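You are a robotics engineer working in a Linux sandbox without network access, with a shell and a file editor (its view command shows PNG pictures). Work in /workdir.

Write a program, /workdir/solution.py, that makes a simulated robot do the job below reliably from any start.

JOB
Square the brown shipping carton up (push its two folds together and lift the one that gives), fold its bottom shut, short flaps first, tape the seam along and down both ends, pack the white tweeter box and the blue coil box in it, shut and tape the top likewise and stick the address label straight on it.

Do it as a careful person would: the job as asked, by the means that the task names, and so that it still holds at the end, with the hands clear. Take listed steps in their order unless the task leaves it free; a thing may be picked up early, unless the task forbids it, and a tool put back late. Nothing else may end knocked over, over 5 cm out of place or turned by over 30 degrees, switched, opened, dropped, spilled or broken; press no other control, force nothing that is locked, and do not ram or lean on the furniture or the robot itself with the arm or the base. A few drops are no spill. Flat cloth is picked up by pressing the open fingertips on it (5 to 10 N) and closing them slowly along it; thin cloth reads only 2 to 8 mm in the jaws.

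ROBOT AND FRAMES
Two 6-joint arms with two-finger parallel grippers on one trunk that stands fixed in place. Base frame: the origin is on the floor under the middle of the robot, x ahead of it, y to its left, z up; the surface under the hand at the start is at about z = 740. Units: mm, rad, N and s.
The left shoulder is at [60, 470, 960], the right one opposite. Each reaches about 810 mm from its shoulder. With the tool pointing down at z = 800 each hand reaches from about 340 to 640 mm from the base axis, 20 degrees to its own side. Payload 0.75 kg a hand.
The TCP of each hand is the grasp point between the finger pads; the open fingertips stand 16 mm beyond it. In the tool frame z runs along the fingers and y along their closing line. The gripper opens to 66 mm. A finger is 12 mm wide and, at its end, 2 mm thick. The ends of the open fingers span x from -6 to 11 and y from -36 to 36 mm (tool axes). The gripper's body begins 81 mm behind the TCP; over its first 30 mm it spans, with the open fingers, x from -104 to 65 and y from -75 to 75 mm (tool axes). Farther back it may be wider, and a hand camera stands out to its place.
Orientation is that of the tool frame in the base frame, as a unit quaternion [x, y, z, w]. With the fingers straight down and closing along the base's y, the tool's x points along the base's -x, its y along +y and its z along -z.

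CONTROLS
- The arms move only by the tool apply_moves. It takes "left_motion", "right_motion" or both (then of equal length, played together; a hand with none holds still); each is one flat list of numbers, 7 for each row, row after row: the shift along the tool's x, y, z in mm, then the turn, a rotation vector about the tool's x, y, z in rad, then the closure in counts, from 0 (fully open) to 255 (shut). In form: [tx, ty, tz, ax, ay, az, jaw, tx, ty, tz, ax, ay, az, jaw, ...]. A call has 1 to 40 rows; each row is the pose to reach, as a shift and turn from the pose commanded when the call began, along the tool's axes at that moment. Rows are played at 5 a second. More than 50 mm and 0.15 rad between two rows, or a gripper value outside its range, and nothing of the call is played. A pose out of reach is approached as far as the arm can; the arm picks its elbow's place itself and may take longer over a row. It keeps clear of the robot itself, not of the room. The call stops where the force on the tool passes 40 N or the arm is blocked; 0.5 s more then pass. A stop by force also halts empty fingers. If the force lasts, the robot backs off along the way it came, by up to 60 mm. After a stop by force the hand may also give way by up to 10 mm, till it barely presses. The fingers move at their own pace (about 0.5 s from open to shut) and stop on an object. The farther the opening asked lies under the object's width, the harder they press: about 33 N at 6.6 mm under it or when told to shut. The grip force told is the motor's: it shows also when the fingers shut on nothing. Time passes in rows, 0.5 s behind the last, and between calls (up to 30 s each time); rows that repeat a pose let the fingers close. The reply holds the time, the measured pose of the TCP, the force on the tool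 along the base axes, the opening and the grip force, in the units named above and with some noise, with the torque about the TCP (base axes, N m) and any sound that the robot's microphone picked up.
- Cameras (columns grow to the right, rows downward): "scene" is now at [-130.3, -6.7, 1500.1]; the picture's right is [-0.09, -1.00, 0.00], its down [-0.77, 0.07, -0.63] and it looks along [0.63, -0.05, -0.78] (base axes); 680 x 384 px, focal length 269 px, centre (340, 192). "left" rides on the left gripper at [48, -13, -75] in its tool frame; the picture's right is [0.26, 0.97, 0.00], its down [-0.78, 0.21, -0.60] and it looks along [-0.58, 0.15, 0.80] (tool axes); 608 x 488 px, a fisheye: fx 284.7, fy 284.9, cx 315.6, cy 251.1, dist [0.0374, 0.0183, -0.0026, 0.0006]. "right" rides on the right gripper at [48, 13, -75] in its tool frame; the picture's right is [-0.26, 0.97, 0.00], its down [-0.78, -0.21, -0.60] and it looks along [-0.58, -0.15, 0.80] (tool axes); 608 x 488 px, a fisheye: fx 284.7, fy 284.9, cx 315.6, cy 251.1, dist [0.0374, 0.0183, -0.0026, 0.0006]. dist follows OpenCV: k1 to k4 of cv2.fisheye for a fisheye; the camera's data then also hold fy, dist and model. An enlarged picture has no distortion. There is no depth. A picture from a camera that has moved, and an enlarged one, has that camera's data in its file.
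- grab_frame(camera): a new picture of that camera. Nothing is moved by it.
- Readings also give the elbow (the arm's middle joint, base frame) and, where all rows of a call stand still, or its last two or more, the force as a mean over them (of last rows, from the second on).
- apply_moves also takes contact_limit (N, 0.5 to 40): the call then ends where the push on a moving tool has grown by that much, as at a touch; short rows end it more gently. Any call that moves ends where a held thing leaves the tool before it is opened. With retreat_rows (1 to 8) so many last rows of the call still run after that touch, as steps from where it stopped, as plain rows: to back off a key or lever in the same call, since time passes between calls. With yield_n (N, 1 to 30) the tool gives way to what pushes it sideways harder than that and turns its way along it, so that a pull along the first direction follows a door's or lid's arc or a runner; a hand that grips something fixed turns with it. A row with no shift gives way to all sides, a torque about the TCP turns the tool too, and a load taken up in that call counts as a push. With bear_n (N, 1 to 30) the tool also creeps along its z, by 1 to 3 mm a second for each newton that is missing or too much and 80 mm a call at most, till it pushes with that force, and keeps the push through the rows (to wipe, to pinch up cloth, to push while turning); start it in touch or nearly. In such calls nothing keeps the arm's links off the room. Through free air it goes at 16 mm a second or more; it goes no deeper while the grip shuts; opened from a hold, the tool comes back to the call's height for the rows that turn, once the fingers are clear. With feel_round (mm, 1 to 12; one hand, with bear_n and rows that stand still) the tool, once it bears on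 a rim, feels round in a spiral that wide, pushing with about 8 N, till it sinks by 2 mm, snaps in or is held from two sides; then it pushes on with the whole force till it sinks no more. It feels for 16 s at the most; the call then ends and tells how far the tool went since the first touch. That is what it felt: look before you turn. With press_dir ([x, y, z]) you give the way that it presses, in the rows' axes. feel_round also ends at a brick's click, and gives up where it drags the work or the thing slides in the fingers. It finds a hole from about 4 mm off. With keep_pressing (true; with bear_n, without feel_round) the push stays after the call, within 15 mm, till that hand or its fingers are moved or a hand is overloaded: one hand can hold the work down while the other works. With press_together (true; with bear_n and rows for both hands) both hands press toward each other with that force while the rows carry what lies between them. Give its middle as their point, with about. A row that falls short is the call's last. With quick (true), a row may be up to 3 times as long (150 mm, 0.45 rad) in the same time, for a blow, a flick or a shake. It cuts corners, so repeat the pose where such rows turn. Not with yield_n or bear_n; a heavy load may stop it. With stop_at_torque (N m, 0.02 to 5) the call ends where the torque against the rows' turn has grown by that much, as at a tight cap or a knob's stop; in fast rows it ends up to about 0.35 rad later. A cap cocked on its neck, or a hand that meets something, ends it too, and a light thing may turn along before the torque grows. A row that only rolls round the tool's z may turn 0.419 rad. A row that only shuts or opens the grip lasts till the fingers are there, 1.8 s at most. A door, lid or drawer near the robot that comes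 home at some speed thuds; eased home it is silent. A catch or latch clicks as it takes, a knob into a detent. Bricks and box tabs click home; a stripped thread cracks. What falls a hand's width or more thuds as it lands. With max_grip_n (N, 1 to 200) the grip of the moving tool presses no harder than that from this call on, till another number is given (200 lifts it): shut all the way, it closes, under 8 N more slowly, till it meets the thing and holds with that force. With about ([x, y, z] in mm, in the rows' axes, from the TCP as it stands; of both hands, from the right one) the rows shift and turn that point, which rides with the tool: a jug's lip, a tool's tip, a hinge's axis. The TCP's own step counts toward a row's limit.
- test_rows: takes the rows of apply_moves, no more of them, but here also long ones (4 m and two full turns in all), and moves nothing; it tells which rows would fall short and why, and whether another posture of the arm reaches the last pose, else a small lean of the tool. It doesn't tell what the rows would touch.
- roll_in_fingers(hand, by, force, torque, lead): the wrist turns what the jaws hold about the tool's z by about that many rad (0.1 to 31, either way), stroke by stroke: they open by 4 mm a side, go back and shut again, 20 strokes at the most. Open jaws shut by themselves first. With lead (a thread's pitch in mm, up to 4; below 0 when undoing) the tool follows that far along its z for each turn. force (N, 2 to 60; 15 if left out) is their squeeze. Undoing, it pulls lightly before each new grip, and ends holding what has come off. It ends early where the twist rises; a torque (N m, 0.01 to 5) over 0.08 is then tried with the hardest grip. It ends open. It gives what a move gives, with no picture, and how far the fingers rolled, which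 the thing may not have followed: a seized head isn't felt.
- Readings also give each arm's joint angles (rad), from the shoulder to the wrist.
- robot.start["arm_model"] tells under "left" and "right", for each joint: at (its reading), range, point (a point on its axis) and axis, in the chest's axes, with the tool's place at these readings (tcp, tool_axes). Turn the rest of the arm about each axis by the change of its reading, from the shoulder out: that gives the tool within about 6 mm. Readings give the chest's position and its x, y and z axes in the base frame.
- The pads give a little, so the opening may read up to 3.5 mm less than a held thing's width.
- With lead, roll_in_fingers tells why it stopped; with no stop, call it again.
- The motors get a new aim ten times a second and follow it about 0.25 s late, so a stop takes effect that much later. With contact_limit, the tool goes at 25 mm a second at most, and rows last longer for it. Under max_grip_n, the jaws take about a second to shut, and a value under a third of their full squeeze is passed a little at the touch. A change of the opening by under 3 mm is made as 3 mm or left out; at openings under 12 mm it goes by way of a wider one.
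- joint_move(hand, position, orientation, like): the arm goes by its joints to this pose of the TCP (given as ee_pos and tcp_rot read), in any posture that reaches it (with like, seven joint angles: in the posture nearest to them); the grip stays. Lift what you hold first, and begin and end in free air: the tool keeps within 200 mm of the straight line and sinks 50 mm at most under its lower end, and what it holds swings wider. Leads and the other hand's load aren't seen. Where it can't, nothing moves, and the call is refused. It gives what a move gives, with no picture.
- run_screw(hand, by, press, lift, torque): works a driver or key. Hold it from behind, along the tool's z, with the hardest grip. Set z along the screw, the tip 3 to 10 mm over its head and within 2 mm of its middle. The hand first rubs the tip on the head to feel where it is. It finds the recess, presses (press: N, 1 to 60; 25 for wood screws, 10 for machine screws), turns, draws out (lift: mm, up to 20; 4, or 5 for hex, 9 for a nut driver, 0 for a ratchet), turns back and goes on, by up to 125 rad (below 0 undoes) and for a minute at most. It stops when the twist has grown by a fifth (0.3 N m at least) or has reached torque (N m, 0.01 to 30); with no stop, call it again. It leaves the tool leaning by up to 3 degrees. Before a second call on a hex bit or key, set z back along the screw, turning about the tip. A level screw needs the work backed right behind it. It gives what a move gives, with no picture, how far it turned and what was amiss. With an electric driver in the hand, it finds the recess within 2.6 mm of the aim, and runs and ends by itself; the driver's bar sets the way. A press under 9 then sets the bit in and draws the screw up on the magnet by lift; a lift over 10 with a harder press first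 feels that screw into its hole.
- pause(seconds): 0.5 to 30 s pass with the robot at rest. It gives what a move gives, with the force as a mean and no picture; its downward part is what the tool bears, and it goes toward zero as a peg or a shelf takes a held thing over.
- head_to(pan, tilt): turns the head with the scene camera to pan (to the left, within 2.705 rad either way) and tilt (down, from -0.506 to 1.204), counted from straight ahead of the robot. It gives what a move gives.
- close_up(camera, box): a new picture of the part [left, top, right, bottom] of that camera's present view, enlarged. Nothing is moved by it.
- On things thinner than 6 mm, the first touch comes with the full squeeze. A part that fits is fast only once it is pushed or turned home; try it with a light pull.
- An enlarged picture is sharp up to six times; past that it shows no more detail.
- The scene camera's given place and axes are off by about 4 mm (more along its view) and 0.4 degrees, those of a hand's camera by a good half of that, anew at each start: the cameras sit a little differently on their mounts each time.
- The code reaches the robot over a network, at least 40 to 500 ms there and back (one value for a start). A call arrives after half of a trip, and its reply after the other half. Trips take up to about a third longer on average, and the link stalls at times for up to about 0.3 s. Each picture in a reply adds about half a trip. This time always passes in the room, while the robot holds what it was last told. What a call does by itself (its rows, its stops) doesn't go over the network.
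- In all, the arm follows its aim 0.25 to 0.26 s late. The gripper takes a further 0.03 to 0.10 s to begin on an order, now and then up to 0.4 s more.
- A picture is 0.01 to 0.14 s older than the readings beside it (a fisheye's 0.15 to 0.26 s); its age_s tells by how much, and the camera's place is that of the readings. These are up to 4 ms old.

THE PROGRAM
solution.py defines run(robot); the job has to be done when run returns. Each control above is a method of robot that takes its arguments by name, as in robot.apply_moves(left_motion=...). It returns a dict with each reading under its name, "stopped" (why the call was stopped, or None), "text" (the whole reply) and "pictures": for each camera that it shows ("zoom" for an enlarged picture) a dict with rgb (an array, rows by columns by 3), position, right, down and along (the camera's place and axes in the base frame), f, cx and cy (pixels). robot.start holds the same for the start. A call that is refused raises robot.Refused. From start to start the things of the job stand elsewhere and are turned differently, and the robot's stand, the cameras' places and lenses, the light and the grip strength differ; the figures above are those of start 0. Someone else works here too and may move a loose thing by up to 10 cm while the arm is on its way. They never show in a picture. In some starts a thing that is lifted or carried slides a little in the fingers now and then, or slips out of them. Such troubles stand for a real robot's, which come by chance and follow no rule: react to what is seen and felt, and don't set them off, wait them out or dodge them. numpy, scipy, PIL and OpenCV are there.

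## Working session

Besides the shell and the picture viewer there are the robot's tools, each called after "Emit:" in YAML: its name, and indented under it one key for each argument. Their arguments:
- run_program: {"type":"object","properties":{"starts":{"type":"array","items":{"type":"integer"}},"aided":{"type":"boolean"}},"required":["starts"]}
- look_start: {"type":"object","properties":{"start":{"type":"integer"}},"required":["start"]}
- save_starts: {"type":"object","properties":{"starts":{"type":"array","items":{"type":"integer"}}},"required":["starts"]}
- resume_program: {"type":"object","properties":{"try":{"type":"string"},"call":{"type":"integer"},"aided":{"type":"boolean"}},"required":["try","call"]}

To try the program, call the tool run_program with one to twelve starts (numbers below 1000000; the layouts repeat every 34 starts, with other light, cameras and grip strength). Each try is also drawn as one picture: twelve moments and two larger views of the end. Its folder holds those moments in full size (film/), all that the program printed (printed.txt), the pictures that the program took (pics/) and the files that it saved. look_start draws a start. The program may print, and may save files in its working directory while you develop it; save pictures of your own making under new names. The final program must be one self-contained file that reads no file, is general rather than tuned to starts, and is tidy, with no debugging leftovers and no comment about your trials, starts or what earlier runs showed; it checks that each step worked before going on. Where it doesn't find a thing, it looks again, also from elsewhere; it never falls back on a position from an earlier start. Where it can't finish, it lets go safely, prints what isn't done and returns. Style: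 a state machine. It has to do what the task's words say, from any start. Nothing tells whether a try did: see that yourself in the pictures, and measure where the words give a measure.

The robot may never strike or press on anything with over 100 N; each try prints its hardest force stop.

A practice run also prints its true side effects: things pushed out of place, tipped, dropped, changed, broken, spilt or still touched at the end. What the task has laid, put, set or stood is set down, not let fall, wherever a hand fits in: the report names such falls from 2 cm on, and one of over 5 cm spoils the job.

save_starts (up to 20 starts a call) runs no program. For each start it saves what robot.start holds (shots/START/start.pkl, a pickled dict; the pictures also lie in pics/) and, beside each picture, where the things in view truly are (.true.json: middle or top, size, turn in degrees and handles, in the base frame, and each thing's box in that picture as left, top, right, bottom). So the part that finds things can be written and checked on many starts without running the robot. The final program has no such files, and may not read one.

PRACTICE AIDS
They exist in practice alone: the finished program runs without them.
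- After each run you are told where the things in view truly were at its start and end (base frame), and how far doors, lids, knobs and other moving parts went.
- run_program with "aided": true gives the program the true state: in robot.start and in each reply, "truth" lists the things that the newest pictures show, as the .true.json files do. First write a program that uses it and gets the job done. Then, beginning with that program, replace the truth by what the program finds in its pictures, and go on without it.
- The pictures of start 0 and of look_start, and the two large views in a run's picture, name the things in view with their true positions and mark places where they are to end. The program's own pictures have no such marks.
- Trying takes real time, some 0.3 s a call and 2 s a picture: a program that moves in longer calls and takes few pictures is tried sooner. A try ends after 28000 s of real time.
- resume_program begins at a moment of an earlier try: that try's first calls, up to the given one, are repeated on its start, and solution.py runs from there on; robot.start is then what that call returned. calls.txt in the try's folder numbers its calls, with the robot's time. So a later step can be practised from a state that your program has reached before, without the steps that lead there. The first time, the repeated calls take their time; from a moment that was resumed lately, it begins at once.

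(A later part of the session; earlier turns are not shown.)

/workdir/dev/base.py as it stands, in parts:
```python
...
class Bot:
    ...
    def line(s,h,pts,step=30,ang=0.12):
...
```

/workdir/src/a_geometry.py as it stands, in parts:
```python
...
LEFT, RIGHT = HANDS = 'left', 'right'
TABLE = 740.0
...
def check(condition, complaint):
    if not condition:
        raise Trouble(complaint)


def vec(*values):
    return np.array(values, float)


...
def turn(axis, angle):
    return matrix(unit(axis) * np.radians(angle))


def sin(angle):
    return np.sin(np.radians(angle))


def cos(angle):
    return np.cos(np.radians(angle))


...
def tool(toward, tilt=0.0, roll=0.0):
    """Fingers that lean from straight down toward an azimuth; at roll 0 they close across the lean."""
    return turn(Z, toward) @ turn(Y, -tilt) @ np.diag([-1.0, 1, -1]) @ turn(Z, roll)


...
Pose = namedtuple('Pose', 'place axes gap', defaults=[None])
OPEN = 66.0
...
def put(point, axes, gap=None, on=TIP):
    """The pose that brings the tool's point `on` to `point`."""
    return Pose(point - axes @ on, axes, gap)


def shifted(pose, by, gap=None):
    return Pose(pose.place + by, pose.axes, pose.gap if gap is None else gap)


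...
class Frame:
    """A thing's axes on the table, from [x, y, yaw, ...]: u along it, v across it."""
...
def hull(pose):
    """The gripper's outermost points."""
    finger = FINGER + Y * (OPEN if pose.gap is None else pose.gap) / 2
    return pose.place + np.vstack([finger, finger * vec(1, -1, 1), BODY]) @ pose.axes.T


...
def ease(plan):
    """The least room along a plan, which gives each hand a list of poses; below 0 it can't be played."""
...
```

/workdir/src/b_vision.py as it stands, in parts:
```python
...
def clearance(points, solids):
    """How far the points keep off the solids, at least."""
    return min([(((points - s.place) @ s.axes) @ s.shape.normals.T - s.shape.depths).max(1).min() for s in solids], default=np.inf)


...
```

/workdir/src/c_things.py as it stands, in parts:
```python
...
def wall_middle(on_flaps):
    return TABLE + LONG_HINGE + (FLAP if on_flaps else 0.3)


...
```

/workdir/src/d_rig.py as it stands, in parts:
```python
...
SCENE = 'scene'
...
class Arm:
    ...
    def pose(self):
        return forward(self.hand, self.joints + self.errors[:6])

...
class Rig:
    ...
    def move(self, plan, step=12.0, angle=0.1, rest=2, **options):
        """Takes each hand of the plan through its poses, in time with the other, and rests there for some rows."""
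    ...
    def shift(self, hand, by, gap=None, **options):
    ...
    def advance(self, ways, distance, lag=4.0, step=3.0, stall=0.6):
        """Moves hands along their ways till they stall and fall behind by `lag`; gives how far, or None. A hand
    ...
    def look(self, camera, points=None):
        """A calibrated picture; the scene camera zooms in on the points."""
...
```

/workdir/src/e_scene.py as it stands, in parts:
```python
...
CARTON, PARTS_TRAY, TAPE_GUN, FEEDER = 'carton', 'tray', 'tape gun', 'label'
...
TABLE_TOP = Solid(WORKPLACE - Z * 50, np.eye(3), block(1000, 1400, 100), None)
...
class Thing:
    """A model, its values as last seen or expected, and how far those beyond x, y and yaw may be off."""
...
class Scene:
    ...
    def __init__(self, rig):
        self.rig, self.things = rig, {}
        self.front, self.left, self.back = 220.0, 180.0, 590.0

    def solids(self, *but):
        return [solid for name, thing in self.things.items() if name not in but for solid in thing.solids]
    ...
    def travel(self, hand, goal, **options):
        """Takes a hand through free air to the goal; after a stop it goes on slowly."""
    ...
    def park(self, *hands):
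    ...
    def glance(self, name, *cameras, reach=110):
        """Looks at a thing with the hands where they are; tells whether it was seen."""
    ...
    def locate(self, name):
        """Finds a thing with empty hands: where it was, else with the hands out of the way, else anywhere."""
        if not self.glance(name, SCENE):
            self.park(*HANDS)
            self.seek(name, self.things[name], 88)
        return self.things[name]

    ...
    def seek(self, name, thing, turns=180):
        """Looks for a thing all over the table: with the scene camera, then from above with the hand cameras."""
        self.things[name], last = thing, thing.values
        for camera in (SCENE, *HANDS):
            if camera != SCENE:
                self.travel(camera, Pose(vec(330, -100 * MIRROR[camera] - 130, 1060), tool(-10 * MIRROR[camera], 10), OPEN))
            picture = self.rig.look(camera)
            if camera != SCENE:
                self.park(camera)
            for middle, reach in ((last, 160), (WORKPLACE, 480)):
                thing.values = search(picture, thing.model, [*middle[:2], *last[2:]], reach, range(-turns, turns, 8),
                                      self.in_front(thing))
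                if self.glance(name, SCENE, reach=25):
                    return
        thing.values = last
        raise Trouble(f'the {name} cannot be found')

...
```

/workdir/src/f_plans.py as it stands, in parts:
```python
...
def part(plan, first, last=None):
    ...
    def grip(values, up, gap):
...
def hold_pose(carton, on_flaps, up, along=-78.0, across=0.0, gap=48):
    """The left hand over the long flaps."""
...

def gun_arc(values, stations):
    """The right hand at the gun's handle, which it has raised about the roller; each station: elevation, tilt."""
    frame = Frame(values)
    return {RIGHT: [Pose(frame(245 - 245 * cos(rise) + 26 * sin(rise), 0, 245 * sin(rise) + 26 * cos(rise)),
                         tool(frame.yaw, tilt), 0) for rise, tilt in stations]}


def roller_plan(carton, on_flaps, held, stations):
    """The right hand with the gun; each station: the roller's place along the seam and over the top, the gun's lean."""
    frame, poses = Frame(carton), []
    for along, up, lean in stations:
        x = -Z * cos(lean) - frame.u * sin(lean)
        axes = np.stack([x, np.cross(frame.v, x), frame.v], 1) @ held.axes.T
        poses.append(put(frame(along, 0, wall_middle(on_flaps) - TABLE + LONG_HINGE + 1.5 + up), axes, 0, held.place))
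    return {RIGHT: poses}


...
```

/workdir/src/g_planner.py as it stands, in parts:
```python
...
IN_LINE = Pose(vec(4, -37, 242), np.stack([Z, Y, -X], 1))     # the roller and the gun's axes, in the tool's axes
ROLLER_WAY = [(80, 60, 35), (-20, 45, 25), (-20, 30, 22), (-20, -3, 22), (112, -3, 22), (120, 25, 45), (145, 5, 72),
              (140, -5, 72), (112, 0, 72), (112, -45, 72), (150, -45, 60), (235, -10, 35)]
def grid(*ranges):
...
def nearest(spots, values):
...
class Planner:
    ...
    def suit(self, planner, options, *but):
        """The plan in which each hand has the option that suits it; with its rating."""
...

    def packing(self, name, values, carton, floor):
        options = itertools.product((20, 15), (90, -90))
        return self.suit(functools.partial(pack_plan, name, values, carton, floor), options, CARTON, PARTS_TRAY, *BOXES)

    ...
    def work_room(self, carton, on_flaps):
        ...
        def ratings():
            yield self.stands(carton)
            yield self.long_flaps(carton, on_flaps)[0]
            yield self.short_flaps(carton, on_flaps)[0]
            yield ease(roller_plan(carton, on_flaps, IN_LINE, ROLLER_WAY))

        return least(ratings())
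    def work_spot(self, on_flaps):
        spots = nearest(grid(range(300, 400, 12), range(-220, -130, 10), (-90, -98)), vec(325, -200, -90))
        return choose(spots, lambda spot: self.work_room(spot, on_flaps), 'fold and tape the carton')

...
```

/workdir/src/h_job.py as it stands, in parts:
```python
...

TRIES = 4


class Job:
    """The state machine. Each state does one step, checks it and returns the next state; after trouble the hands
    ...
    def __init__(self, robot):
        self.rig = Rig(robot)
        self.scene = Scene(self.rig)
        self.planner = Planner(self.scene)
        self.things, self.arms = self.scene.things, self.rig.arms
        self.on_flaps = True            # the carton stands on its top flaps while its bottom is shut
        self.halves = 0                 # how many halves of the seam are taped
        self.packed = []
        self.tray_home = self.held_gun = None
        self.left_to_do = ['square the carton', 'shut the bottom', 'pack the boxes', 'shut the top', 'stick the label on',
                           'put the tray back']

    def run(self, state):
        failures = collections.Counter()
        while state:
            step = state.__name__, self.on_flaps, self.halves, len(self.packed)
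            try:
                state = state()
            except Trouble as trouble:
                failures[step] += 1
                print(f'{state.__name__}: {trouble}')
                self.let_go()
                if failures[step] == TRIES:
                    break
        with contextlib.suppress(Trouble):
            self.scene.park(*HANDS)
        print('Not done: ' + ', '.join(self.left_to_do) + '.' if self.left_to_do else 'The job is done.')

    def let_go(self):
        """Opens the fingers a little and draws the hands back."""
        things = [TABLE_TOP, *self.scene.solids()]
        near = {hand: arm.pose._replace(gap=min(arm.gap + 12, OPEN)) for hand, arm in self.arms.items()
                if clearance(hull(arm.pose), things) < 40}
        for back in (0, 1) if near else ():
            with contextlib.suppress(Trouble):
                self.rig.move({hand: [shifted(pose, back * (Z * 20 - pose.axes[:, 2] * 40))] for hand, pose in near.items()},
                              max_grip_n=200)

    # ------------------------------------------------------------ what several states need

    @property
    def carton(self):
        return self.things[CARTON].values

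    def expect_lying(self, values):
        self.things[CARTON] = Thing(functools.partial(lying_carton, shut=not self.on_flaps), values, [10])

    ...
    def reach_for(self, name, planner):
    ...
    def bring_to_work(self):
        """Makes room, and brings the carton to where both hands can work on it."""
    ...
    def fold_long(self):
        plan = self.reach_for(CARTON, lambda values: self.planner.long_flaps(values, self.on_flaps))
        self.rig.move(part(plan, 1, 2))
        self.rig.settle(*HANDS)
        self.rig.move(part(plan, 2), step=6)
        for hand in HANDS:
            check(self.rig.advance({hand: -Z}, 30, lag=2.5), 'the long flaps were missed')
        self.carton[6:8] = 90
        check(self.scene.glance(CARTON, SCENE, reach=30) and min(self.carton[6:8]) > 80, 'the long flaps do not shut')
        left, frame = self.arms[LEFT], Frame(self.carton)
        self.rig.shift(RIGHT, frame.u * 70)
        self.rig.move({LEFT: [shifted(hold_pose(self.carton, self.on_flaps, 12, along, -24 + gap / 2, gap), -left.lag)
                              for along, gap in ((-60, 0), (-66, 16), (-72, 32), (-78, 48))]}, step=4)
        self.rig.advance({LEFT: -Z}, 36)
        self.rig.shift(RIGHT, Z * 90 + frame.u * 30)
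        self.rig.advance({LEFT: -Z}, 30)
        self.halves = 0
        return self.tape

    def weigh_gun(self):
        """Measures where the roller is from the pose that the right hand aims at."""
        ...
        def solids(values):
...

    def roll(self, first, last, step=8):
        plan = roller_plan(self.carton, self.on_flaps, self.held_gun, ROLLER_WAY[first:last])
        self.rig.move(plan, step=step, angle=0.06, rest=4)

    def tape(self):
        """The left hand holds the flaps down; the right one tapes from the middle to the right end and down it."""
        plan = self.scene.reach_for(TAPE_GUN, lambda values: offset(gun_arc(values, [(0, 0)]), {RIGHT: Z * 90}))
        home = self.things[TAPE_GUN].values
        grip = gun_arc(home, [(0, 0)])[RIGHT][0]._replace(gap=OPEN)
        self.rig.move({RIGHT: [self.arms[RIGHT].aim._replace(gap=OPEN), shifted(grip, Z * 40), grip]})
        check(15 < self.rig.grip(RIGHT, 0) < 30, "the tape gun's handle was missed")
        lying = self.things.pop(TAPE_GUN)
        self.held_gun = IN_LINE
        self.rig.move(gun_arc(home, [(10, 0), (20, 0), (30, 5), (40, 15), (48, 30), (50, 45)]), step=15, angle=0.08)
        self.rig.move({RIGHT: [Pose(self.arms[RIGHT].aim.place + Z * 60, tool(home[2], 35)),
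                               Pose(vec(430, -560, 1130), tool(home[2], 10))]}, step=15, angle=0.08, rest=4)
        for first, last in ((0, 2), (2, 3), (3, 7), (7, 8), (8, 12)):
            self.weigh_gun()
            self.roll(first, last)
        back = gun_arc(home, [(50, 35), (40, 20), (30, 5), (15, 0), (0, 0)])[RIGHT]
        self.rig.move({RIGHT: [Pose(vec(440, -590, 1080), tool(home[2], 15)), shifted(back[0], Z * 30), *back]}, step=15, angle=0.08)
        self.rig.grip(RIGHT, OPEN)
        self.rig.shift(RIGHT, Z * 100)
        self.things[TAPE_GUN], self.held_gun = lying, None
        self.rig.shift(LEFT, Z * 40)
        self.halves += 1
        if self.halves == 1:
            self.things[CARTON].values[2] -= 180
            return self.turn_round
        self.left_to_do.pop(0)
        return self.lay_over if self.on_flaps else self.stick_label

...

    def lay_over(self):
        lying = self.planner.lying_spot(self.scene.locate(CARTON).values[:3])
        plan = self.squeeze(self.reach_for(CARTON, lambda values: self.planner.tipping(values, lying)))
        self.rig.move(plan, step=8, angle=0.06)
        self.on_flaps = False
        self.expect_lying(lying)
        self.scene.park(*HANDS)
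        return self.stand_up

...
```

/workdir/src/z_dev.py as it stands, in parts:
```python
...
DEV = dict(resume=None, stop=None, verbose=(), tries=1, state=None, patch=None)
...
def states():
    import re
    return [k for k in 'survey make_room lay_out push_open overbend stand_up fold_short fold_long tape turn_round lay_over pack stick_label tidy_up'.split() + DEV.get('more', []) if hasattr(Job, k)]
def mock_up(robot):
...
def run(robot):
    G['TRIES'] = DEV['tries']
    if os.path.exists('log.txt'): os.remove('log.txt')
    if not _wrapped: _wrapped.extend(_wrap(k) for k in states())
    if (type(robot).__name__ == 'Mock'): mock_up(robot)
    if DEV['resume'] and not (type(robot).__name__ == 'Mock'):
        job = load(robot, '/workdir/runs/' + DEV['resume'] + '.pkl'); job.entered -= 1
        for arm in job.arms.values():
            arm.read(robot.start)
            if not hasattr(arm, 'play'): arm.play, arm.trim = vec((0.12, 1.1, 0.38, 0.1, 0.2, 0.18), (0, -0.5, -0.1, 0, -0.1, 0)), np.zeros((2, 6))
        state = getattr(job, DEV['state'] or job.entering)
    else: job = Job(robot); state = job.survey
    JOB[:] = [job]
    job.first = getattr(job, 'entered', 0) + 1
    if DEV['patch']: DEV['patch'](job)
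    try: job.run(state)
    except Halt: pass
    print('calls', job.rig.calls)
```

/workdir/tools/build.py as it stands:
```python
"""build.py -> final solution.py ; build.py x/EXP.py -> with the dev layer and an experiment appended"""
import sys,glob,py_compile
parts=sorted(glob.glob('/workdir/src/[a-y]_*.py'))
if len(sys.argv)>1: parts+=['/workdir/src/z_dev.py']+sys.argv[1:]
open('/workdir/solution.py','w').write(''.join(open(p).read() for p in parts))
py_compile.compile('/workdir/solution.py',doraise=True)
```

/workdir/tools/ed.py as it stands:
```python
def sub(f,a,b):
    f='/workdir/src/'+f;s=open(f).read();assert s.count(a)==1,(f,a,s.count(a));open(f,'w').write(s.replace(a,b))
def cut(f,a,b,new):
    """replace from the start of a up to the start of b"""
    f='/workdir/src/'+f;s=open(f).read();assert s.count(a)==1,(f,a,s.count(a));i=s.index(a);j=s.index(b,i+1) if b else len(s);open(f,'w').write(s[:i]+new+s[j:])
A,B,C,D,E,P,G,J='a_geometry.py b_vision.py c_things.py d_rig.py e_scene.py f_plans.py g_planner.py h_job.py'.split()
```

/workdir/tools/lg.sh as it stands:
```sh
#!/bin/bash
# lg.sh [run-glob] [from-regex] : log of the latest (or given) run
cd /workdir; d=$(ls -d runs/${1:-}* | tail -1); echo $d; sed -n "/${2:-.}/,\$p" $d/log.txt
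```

```bash
cd /workdir/tools; python3 - <<'E'
from ed import *
# scene: only free hands are moved for a look
sub(E,"""        self.front, self.left, self.back = 220.0, 180.0, 590.0
""","""        self.front, self.left, self.back = 220.0, 180.0, 590.0
        self.free_hands = HANDS
""")
sub(E,"""            self.park(*HANDS)
            self.seek(name""","""            self.park(*self.free_hands)
            self.seek(name""")
sub(E,"""                self.park(*HANDS)
                self.locate(name)""","""                self.park(*self.free_hands)
                self.locate(name)""")
sub(E,"for camera in (SCENE, *HANDS):","for camera in (SCENE, *self.free_hands):")
cut(P,"def gun_arc","def roller_plan",'''def gun_plan(values):
    """The right hand takes the gun by its handle, and raises it about its roller till it hangs in line."""
    frame = Frame(values)
    arc = [Pose(frame(245 - 245 * cos(rise) + 26 * sin(rise), 0, 245 * sin(rise) + 26 * cos(rise)), tool(frame.yaw, tilt), 0)
           for rise, tilt in ((0, 0), (15, 0), (30, 5), (40, 20), (48, 43), (62, 28))]
    return {RIGHT: [shifted(arc[0], Z * 90, OPEN), shifted(arc[0], 0, OPEN), *arc[1:], shifted(arc[-1], Z * 40),
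                    Pose(vec(430, -560, 1130), tool(frame.yaw, 10), 0)]}


''')
sub(G,"""            yield ease(roller_plan(carton, on_flaps, IN_LINE, ROLLER_WAY))
""","""            for pivot in (turn(Y, -2), turn(Y, 8)):
                yield ease(roller_plan(carton, on_flaps, Pose(pivot @ IN_LINE.place, pivot @ IN_LINE.axes), ROLLER_WAY))
""")
sub(G,"spots = nearest(grid(range(300, 400, 12), range(-220, -130, 10), (-90, -98)), vec(325, -200, -90))","spots = nearest(grid(range(312, 400, 12), range(-220, -130, 10), (-92, -99)), vec(345, -185, -92))")
sub(G,"""    def packing(self""","""    def arming(self, values):
        return self.suit(functools.partial(gun_plan, values), [()], TAPE_GUN)

    def packing(self""")
cut(J,"    def run(self, state):","    # ------------------------------------------------------------ what several",'''    def run(self, state):
        failures = collections.Counter()
        while state:
            step = state.__name__, self.on_flaps, self.halves, len(self.packed)
            try:
                state = state()
            except Trouble as trouble:
                failures[step] += 1
                print(f'{state.__name__}: {trouble}')
                self.let_go()
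                state = getattr(self, FALLBACK.get(state.__name__, state.__name__))
                if failures[step] == TRIES:
                    break
        with contextlib.suppress(Trouble):
            self.scene.park(*HANDS)
        print('Not done: ' + ', '.join(self.left_to_do) + '.' if self.left_to_do else 'The job is done.')

    def let_go(self):
        """Lays the tape gun down if it is held; opens the fingers a little and draws the hands back."""
        if self.held_gun:
            with contextlib.suppress(Trouble):
                self.rig.shift(RIGHT, Z * 40 - Y * 40)
            with contextlib.suppress(Trouble):
                self.lay_gun_down()
        self.scene.free_hands = HANDS
        things = [TABLE_TOP, *self.scene.solids()]
        near = {hand: arm.pose._replace(gap=min(arm.gap + 12, OPEN)) for hand, arm in self.arms.items()
                if clearance(hull(arm.pose), things) < 40}
        for back in (0, 1) if near else ():
            with contextlib.suppress(Trouble):
                self.rig.move({hand: [shifted(pose, back * (Z * 20 - pose.axes[:, 2] * 40))] for hand, pose in near.items()},
                              max_grip_n=200)

''')
sub(J,"TRIES = 4\n","""TRIES = 4
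# States that go on from another state's hold begin anew with that one.
FALLBACK = {'overbend': 'push_open', 'take_gun': 'hold_flaps', 'tape': 'hold_flaps', 'check_tape': 'hold_flaps'}
""")
sub(J,"self.tray_home = self.held_gun = None","self.tray_home = self.gun_home = self.held_gun = None")
sub(J,"""        self.rig.advance({LEFT: -Z}, 30)
        self.halves = 0
        return self.tape
""","""        self.rig.advance({LEFT: -Z}, 30, lag=1.5)
        return self.take_gun

    def hold_flaps(self):
        \"\"\"Brings the half of the seam that is not taped to the right, and holds the flaps down with the left hand.\"\"\"
        self.bring_to_work()
        if min(self.carton[6:8]) < 75:
            return self.fold_long
        self.scene.park(RIGHT)
        plan = self.reach_for(CARTON, lambda values: (0, {LEFT: [hold_pose(values, self.on_flaps, up) for up in (70, 15)]}))
        self.rig.move(part(plan, 1))
        check(self.rig.advance({LEFT: -Z}, 51, lag=9), 'the fingertips do not meet the carton')
        return self.take_gun

    def take_gun(self):
        self.scene.free_hands = [RIGHT]
        plan = self.reach_for(TAPE_GUN, self.planner.arming)
        check(self.scene.glance(CARTON, SCENE, reach=30) and min(self.carton[6:8]) > 80, 'the long flaps are not held')
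        self.rig.move(part(plan, 1, 2))
        check(15 < self.rig.grip(RIGHT, 0) < 30, "the tape gun's handle was missed")
        self.gun_home, self.held_gun = self.things.pop(TAPE_GUN).values, IN_LINE
        self.rig.move(part(plan, 2), step=15, angle=0.08, rest=4)
        return self.tape

    def lay_gun_down(self):
        poses = gun_plan(self.gun_home)[RIGHT]
        self.rig.move({RIGHT: [*poses[:1:-1], poses[1]._replace(gap=0)]}, step=15, angle=0.08)
        self.rig.grip(RIGHT, OPEN)
        self.things[TAPE_GUN], self.held_gun = Thing(lying_gun, self.gun_home), None
        self.rig.move({RIGHT: poses[:1]})
""")
cut(J,"    def roll(self","    def lay_over",'''    def tape(self):
        """Tapes from the middle of the seam to its right end, and down that end."""
        for first, last in ((0, 2), (2, 3), (3, 7), (7, 8), (8, 12)):
            self.weigh_gun()
            self.rig.move(roller_plan(self.carton, self.on_flaps, self.held_gun, ROLLER_WAY[first:last]), step=8, angle=0.06, rest=4)
        self.lay_gun_down()
        return self.check_tape

    def check_tape(self):
        self.rig.move({LEFT: [hold_pose(self.carton, self.on_flaps, 70)]})
        self.scene.free_hands = HANDS
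        frame = Frame(self.scene.locate(CARTON).values)
        self.scene.travel(RIGHT, put(frame(240, 0, wall_middle(self.on_flaps) - TABLE + 100), tool(frame.yaw + 180, 40, 180), OPEN), rest=6)
        self.rig.look(RIGHT)
        self.halves += 1
        if self.halves == 1:
            self.carton[2] -= 180
            return self.hold_flaps
        self.halves = 0
        self.left_to_do.pop(0)
        return self.lay_over if self.on_flaps else self.stick_label

''')
sub('z_dev.py',"fold_long tape turn_round","fold_long hold_flaps take_gun tape check_tape")
sub('z_dev.py',"        state = getattr(job, DEV","        if not hasattr(job.scene, 'free_hands'): job.scene.free_hands = HANDS\n        state = getattr(job, DEV")
E
cd ..; cat > x/a.py <<'E'
DEV.update(resume='087_start27/m168', stop=['lay_over'])
E
python3 tools/build.py x/a.py && timeout 300 python3 tools/mock.py 27
```

```text
survey 0 | make_room 6 | lay_out 16 | push_open 23 | overbend 37 | stand_up 45 | fold_short 57 | fold_long 67 | take_gun 80 | tape 85 | check_tape 96 | hold_flaps 99 | take_gun 126 | tape 131 | check_tape 142 | lay_over 145 | calls 145
mock 27 calls 145 rows 1976 pics 3
```

Emit:
resume_program:
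  try: "087_start27"
  call: 168
  aided: true

```text
start 27: the program ran to its end; ended at 861 s after 209 calls; force stops 0; side effects: none; picture: runs/091_start27/film.png
truly, at the start (base frame, mm): brown shipping carton middle [383.0, -249.0, 742.0], turned -73.0 degrees; white tweeter box middle [339.0, 22.0, 769.0], turned 93.0 degrees; brown shipping carton inside top [340.0, -262.0, 818.0], turned -73.0 degrees; blue coil box middle [330.0, 111.0, 765.0], turned 97.0 degrees; address label middle [507.0, 14.0, 815.0], turned -123.0 degrees; orange parts tray middle [335.0, 66.0, 746.0], turned 95.0 degrees; label feeder middle [529.0, -1.0, 777.0], turned -123.0 degrees; brown shipping carton back wall middle [427.0, -392.0, 751.0], turned to 178.0 degrees (shut 90.0, open 0.0); brown shipping carton back top flap middle [512.0, -365.0, 751.0], turned to 0.0 degrees (shut 90.0, open 0.0); brown shipping carton back bottom flap middle [343.0, -418.0, 751.0], turned to 0.0 degrees (shut 90.0, open 0.0); brown shipping carton left top flap middle [453.0, -190.0, 748.0], turned to 0.0 degrees (shut 90.0, open 0.0); brown shipping carton left wall middle [372.0, -215.0, 748.0], turned to 2.0 degrees (shut 90.0, open 0.0); brown shipping carton front top flap middle [467.0, -222.0, 742.0], turned to 0.0 degrees (shut 90.0, open 0.0); brown shipping carton front bottom flap middle [298.0, -275.0, 742.0], turned to 0.0 degrees (shut 90.0, open 0.0); red tape gun middle [460.0, -595.0, 769.0], turned 10.0 degrees; brown shipping carton left bottom flap middle [291.0, -241.0, 748.0], turned to 0.0 degrees (shut 90.0, open 0.0)
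truly, at the end (base frame, mm): brown shipping carton middle [419.0, -190.0, 866.0], turned 87.0 degrees; white tweeter box middle [336.0, 62.0, 769.0], turned 93.0 degrees; brown shipping carton inside top [343.0, -186.0, 911.0], turned 87.0 degrees; blue coil box middle [329.0, 152.0, 765.0], turned 97.0 degrees; address label middle [507.0, 14.0, 815.0], turned -123.0 degrees; brown shipping carton right bottom flap middle [345.0, -110.0, 913.0], turned to 89.8 degrees (shut 90.0, open 0.0); brown shipping carton back bottom flap middle [304.0, -180.0, 917.0], turned to 90.0 degrees (shut 90.0, open 0.0); brown shipping carton front bottom flap middle [381.0, -188.0, 917.0], turned to 90.1 degrees (shut 90.0, open 0.0); brown shipping carton right wall middle [348.0, -72.0, 866.0], turned to 88.3 degrees (shut 90.0, open 0.0); brown shipping carton left wall middle [337.0, -295.0, 866.0], turned to 88.3 degrees (shut 90.0, open 0.0); brown shipping carton back wall middle [266.0, -178.0, 866.0], turned to 91.7 degrees (shut 90.0, open 0.0); brown shipping carton left bottom flap middle [340.0, -257.0, 913.0], turned to 89.8 degrees (shut 90.0, open 0.0); brown shipping carton right top flap middle [348.0, -72.0, 782.0], turned to 0.0 degrees (shut 90.0, open 0.0); brown shipping carton left top flap middle [337.0, -295.0, 782.0], turned to -0.0 degrees (shut 90.0, open 0.0); brown shipping carton back top flap middle [266.0, -178.0, 778.0], turned to -0.1 degrees (shut 90.0, open 0.0); brown shipping carton front top flap middle [419.0, -190.0, 778.0], turned to 0.5 degrees (shut 90.0, open 0.0)
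truly, parts that move: brown shipping carton back wall turns from 90 (shut) to 0 (open) degrees: 178 at the start, 85.7 to 178 on the way, 91.7 at the end; brown shipping carton back top flap turns from 90 (shut) to 0 (open) degrees: 0 at the start, -0.6 to 5.9 on the way, -0.1 at the end; brown shipping carton back bottom flap turns from 90 (shut) to 0 (open) degrees: 0 at the start, -31.6 to 90.3 on the way, 90 at the end; brown shipping carton left top flap turns from 90 (shut) to 0 (open) degrees: 0 at the start, 0 to 0 on the way, -0 at the end; brown shipping carton left wall turns from 90 (shut) to 0 (open) degrees: 2 at the start, 2 to 94.3 on the way, 88.3 at the end; brown shipping carton front top flap turns from 90 (shut) to 0 (open) degrees: 0 at the start, -4.8 to 2.2 on the way, 0.5 at the end; brown shipping carton front bottom flap turns from 90 (shut) to 0 (open) degrees: 0 at the start, 0 to 90.3 on the way, 90.1 at the end; brown shipping carton left bottom flap turns from 90 (shut) to 0 (open) degrees: 0 at the start, 0 to 160.5 on the way, 89.8 at the end
stand_up 168 | fold_short 193 | fold_long 207 | take_gun 236 | tape 245 | check_tape 266 | hold_flaps 270 | take_gun 343 | tape 352 | check_tape 373 | lay_over 377 | calls 377
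```

```bash
cd /workdir; tools/lg.sh "" "STATE fold_long" | cut -c1-150
```

```text
runs/091_start27
STATE fold_long 207 t=499
  see 208 carton 345,-170,-92,88,90,90,1,-12 0.93/100 bb=-10 bw=93 lb=96 lw=87 rb=96 rw=87 C 262,-167,866 y-92 t90 I 339,-169,911
  m 209 l 240,-119,1038 lag -0,0,5 g0 F8,-17,2
  m 210 r 453,-110,1032 lag 0,1,-1 g0 F-11,-7,-4
  see 213 carton 345,-171,-91,87,90,90,-0,-12 0.81/182 bb=-10 bw=93 lb=96 lw=87 rb=96 rw=87 C 262,-167,866 y-92 t90 I 339,-169,911
  m 214 l 241,-120,980 lag 0,0,4 g0 F2,-4,7 r 452,-111,975 lag -1,1,-1 g0 F4,2,8
  m 215 l 240,-121,978 lag -0,-0,2 g0 F2,-3,7 r 452,-111,974 lag -1,1,-2 g0 F-6,-3,0
  m 216 l 240,-120,975 lag -0,0,-1 g0 F0,-3,4 r 452,-111,976 lag -1,0,0 g0 F11,7,-3
  m 217 l 241,-119,974 lag 1,1,-2 g0 F-6,14,-2
  m 218 l 323,-127,933 lag 0,-4,14 g0 F3,-7,11 r 372,-109,925 lag 1,0,6 g0 F1,-0,10
  adv 224 18.0 l 323,-129,920 lag 1,-6,19
  adv 226 6.0 r 373,-110,920 lag 2,-0,8
  see 227 carton 341,-173,-93,87,90,90,90,87 0.92/58 bb=90 bt=6 bw=90 fb=90 ft=-3 lb=90 lw=90 rb=90 rw=90 C 266,-169,867 y-96 t90 I 343,-178,911
  m 228 r 368,-174,920 lag 0,5,8 g0 F11,12,2
  m 229 l 339,-94,924 lag -4,-4,13 g47 F8,-16,1
  adv 233 12.0 l 342,-96,920 lag -2,-6,21
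  m 234 r 365,-211,1002 lag -1,-1,0 g0 F0,-0,-7
  adv 236 6.0 l 345,-96,920 lag 1,-6,27
STATE take_gun 236 t=550
  see 237 tape g 379,-625,10 0.72/42 
  m 238 r 380,-621,837 lag 0,4,-3 g66 F1,1,5
  see 240 tape g 379,-625,10 0.65/55 
  see 241 carton 354,-181,-101,88,90,90,90,93 0.80/116 bb=86 bt=6 bw=92 fb=90 ft=-5 lb=90 lw=88 rb=90 rw=88 C 273,-166,866 y-102 t90 I 348,-181,911
  m 242 r 379,-622,747 lag -0,3,-3 g66 F4,-3,7
  m 243 r 379,-622,747 lag -0,3,-3 g22 F0,0,5
  m 245 r 431,-562,1109 lag -1,-3,-6 g22 F-2,-1,-13
STATE tape 245 t=574
  gun 247 0.57/47 in 3,-34,251 roller 475,-587,882 lean 8 side 8 centre err 8,2,-1 handle err 4,3,-2
  m 249 r 340,-233,1186 lag 1,-3,-5 g22 F-11,-8,-18
  gun 251 0.64/46 in 11,-38,248 roller 349,-164,965 lean 24 side -4 centre err 2,5,4 handle err -0,6,4
  m 252 r 341,-219,1173 lag 1,-2,-4 g22 F0,-1,2
  gun 254 0.75/53 in 11,-40,248 roller 358,-163,949 lean 22 side -0 centre err 4,4,3 handle err 3,4,2
  m 256 r 273,-529,1023 lag -2,0,-5 g22 F2,1,-1
  gun 258 0.64/47 in 10,-35,251 roller 328,-320,928 lean 74 side 2 centre err 6,2,3 handle err 5,3,2
  m 259 r 276,-526,1016 lag -2,-1,-4 g22 F0,-3,1
  gun 261 0.63/47 in 9,-35,250 roller 328,-320,915 lean 72 side 0 centre err 6,3,2 handle err 5,3,1
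  m 262 r 278,-517,1117 lag -2,-4,-4 g22 F-0,-0,-14
  m 264 r 382,-623,749 lag 3,2,-1 g22 F6,-2,6
  m 265 r 380,-622,747 lag 1,3,-3 g66 F0,0,4
  m 266 r 379,-623,838 lag -0,2,-2 g66 F-1,2,-11
STATE check_tape 266 t=630
  m 267 l 370,-104,987 lag 1,1,-1 g47 F-21,25,-8
  see 268 carton 355,-180,-103,88,90,90,90,98 0.90/112 bb=90 bw=92 fb=90 lb=90 lw=88 rb=90 rw=88 C 274,-162,866 y-103 t90 I 349,-180,911
  m 269 r 302,-413,965 lag -0,1,-1 g66 F10,-5,-1
STATE hold_flaps 270 t=0
  see 271 carton 355,-180,-283,88,90,90,96,98 0.88/111 bb=90 bw=92 fb=90 lb=90 lw=88 rb=90 rw=88 C 274,-162,866 y-103 t90 I 349,-180,911
  see 272 carton 355,-180,-283,88,90,90,101,98 0.89/111 bb=90 bw=92 fb=90 lb=90 lw=88 rb=90 rw=88 C 274,-162,866 y-103 t90 I 349,-180,911
  see 273 carton 355,-180,-283,88,90,90,105,98 0.87/108 bb=90 bw=92 fb=90 lb=90 lw=88 rb=90 rw=88 C 274,-162,866 y-103 t90 I 349,-180,911
  m 274 l 387,-46,940 lag 1,-0,5 g0 F3,-3,6
  m 275 r 325,-315,934 lag -0,-1,-1 g0 F-10,-2,-0
  see 278 carton 355,-180,-283,88,90,90,104,95 0.73/262 bb=90 bw=92 fb=90 lb=90 lw=88 rb=90 rw=88 C 274,-162,866 y-103 t90 I 349,-180,911
  m 279 l 384,-55,864 lag 1,0,3 g0 F4,-4,6 r 327,-302,861 lag 0,1,1 g0 F3,-1,6
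  m 280 l 382,-55,857 lag -2,-0,-2 g0 F-16,19,0 r 327,-303,860 lag 1,1,0 g0 F4,1,6
  m 281 l 383,-57,865 lag -1,-2,5 g0 F12,-14,-4
  m 282 l 381,-54,857 lag -2,1,-3 g0 F-16,18,-1
  adv 289 17.5 l 384,-67,857 lag 4,5,-3 r 332,-292,859 lag 2,-5,-1
  m 290 l 226,-132,864 lag 3,-1,4 g0 F4,-30,-2 r 446,-249,860 lag 0,-0,0 g0 F-18,-3,1
  m 291 l 219,-127,935 lag 3,-0,0 g0 F1,3,-9 r 454,-253,937 lag 1,-1,2 g0 F-3,-0,-9
  see 292 carton 332,-192,-208,89,90,90,104,94 0.88/66 bb=90 bw=92 fb=90 lb=90 lw=88 rb=90 rw=88 C 290,-262,866 y-28 t90 I 326,-194,911
  see 293 carton 332,-192,-208,89,90,90,104,89 0.89/70 bb=90 bw=92 fb=90 lb=90 lw=88 rb=90 rw=88 C 290,-262,866 y-28 t90 I 326,-194,911
  m 294 l 381,-100,938 lag 1,1,3 g0 F4,-4,6
  m 295 r 284,-283,935 lag 0,-0,0 g0 F2,-2,6
  see 298 carton 333,-193,-208,89,90,90,105,92 0.87/182 bb=90 bw=92 fb=90 lb=90 lw=88 rb=90 rw=88 C 290,-262,866 y-28 t90 I 326,-194,911
  m 299 l 378,-113,863 lag 1,-1,3 g0 F3,-5,6 r 291,-275,860 lag 1,0,0 g0 F3,-1,7
  m 300 l 376,-113,859 lag -1,-1,-1 g0 F4,-3,5
  m 301 l 377,-112,860 lag 1,-0,-0 g0 F-0,-2,4
  adv 308 17.5 l 376,-121,859 lag 7,5,-1 r 297,-261,858 lag -1,-2,-2
  m 309 l 284,-149,862 lag 2,-1,2 g0 F8,-25,-5 r 442,-235,860 lag 0,-1,0 g0 F-17,-3,1
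  m 310 l 276,-144,935 lag 2,1,0 g0 F-0,2,-8 r 449,-239,936 lag -0,-1,1 g0 F-3,-0,-8
  see 311 carton 363,-193,-118,88,90,90,105,98 0.92/89 bb=90 bw=92 fb=90 lb=90 lw=88 rb=90 rw=88 C 423,-233,866 y62 t90 I 356,-196,911
  see 312 carton 363,-193,-118,88,90,90,105,102 0.91/88 bb=90 bw=92 fb=90 lb=90 lw=88 rb=90 rw=88 C 423,-233,866 y62 t90 I 356,-196,911
  m 313 l 427,-72,937 lag -0,-0,2 g0 F4,-4,6
  m 314 r 300,-315,935 lag 1,-1,-0 g0 F2,-1,8
  see 317 carton 363,-193,-118,88,90,91,105,104 0.77/252 bb=90 bw=92 fb=90 lb=90 lw=88 rb=90 rw=88 C 423,-233,866 y62 t90 I 356,-196,911
  m 318 l 424,-81,861 lag 1,-1,1 g0 F4,-3,7 r 303,-305,860 lag 0,0,-0 g0 F4,-1,8
  adv 325 17.5 l 422,-90,859 lag 8,6,-1 r 310,-293,858 lag -2,-2,-2
  m 326 l 352,-56,863 lag -0,-2,3 g0 F11,-19,-3 r 344,-305,861 lag 1,0,1 g0 F14,3,-8
  m 327 l 351,-46,935 lag -2,-0,-0 g0 F-2,0,-9 r 342,-315,935 lag -1,-1,0 g0 F-2,2,-10
  see 328 carton 347,-179,-93,89,90,91,105,101 1.00/136 bb=90 bw=92 fb=90 lb=90 lw=88 rb=90 rw=88 C 417,-188,866 y87 t90 I 341,-184,911
  m 329 r 300,-740,1040 lag -0,-0,-4 g0 F1,1,-8
  see 330 carton 347,-179,-93,89,90,91,105,104 1.00/109 bb=90 bw=92 fb=90 lb=90 lw=88 rb=90 rw=88 C 417,-188,866 y87 t90 I 341,-184,911
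  m 331 l 351,-101,989 lag 0,0,1 g48 F-14,19,-4
  see 333 carton 347,-179,-93,89,90,91,105,101 0.82/121 bb=90 bw=92 fb=90 lb=90 lw=88 rb=90 rw=88 C 417,-188,866 y87 t90 I 341,-184,911
  m 334 l 352,-102,935 lag 1,-1,2 g48 F2,-4,6
  adv 343 27.0 l 353,-105,921 lag 2,-3,15
STATE take_gun 343 t=774
  see 344 tape g 383,-621,10 0.72/42 
  m 345 r 385,-619,837 lag 2,2,-3 g66 F3,-2,5
  see 347 tape g 383,-622,10 0.65/55 
  see 348 carton 349,-182,-93,89,90,91,105,103 0.98/104 bb=90 bw=92 fb=90 lb=90 lw=88 rb=90 rw=88 C 419,-190,866 y87 t90 I 342,-187,911
  m 349 r 386,-619,749 lag 3,3,-1 g66 F3,-2,6
  m 350 r 386,-619,749 lag 3,3,-1 g22 F-1,0,8
  m 352 r 431,-564,1109 lag -1,-4,-6 g22 F-2,0,-15
STATE tape 352 t=796
  gun 354 0.53/46 in -15,-37,250 roller 492,-587,886 lean 13 side 12 centre err 9,2,-0 handle err 4,4,-1
  m 356 r 344,-236,1187 lag 1,-4,-4 g22 F-13,-7,-19
  gun 358 0.57/38 in -9,-38,247 roller 344,-165,967 lean 25 side -3 centre err 2,4,3 handle err 2,4,2
  m 359 r 341,-220,1173 lag 1,-4,-4 g22 F4,0,5
  gun 361 0.76/54 in -14,-40,248 roller 355,-163,947 lean 22 side 1 centre err 5,4,1 handle err 6,4,1
  m 363 r 320,-537,1026 lag -1,-0,-4 g22 F-9,11,-4
  gun 365 0.68/55 in -11,-56,248 roller 340,-332,910 lean 69 side 1 centre err 8,2,1 handle err 9,3,-1
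  m 366 r 320,-534,1018 lag -1,-0,-4 g22 F2,-2,1
  gun 368 0.65/51 in -9,-55,248 roller 341,-321,915 lean 72 side -1 centre err 8,2,2 handle err 10,3,-1
  m 369 r 320,-524,1119 lag -2,-4,-4 g23 F-1,-0,-13
  m 371 r 388,-618,750 lag 5,3,-0 g22 F6,-2,8
  m 372 r 387,-618,749 lag 4,3,-1 g66 F2,-0,-1
  m 373 r 384,-621,839 lag 1,1,-1 g66 F-1,1,-10
STATE check_tape 373 t=852
  m 374 l 353,-103,991 lag 0,1,3 g48 F-2,2,-8
  see 375 carton 349,-181,-93,89,90,91,105,105 0.88/92 bb=90 bw=92 fb=90 lb=90 lw=88 rb=90 rw=88 C 419,-190,866 y87 t90 I 343,-186,911
  m 376 r 338,-422,965 lag -0,-1,-1 g66 F11,-4,-2
STATE lay_over 377 t=0
```

```bash
cd /workdir; d=runs/091_start27/pics; ls $d | tail -60 | tr '\n' ' '; python3 - <<'E'
import glob,cv2,numpy as np
f=sorted(glob.glob('/workdir/runs/091_start27/pics/*'))
f=[x for x in f if x.endswith('png')]
r=[x for x in f if 'right' in x];z=[x for x in f if 'zoom' in x]
print(r[-12:],z[-3:])
E
```

```text
342_zoom.json 342_zoom.png 343_zoom.json 343_zoom.png 346_zoom.json 346_zoom.png 347_left.json 347_left.png 348_right.json 348_right.png 362_zoom.json 362_zoom.png 363_zoom.json 363_zoom.png 366_zoom.json 366_zoom.png 367_left.json 367_left.png 368_right.json 368_right.png 379_zoom.json 379_zoom.png 382_zoom.json 382_zoom.png 384_zoom.json 384_zoom.png 385_left.json 385_left.png 396_zoom.json 396_zoom.png 398_zoom.json 398_zoom.png 399_right.json 399_right.png 400_zoom.json 400_zoom.png 406_zoom.json 406_zoom.png 407_right.json 407_right.png 410_zoom.json 410_zoom.png 411_right.json 411_right.png 413_zoom.json 413_zoom.png 414_right.json 414_right.png 417_zoom.json 417_zoom.png 418_right.json 418_right.png 420_zoom.json 420_zoom.png 421_right.json 421_right.png 429_zoom.json 429_zoom.png 431_right.json 431_right.png ['/workdir/runs/091_start27/pics/309_right.png',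 '/workdir/runs/091_start27/pics/319_right.png', '/workdir/runs/091_start27/pics/327_right.png', '/workdir/runs/091_start27/pics/348_right.png', '/workdir/runs/091_start27/pics/368_right.png', '/workdir/runs/091_start27/pics/399_right.png', '/workdir/runs/091_start27/pics/407_right.png', '/workdir/runs/091_start27/pics/411_right.png', '/workdir/runs/091_start27/pics/414_right.png', '/workdir/runs/091_start27/pics/418_right.png', '/workdir/runs/091_start27/pics/421_right.png', '/workdir/runs/091_start27/pics/431_right.png'] ['/workdir/runs/091_start27/pics/417_zoom.png', '/workdir/runs/091_start27/pics/420_zoom.png', '/workdir/runs/091_start27/pics/429_zoom.png']
```

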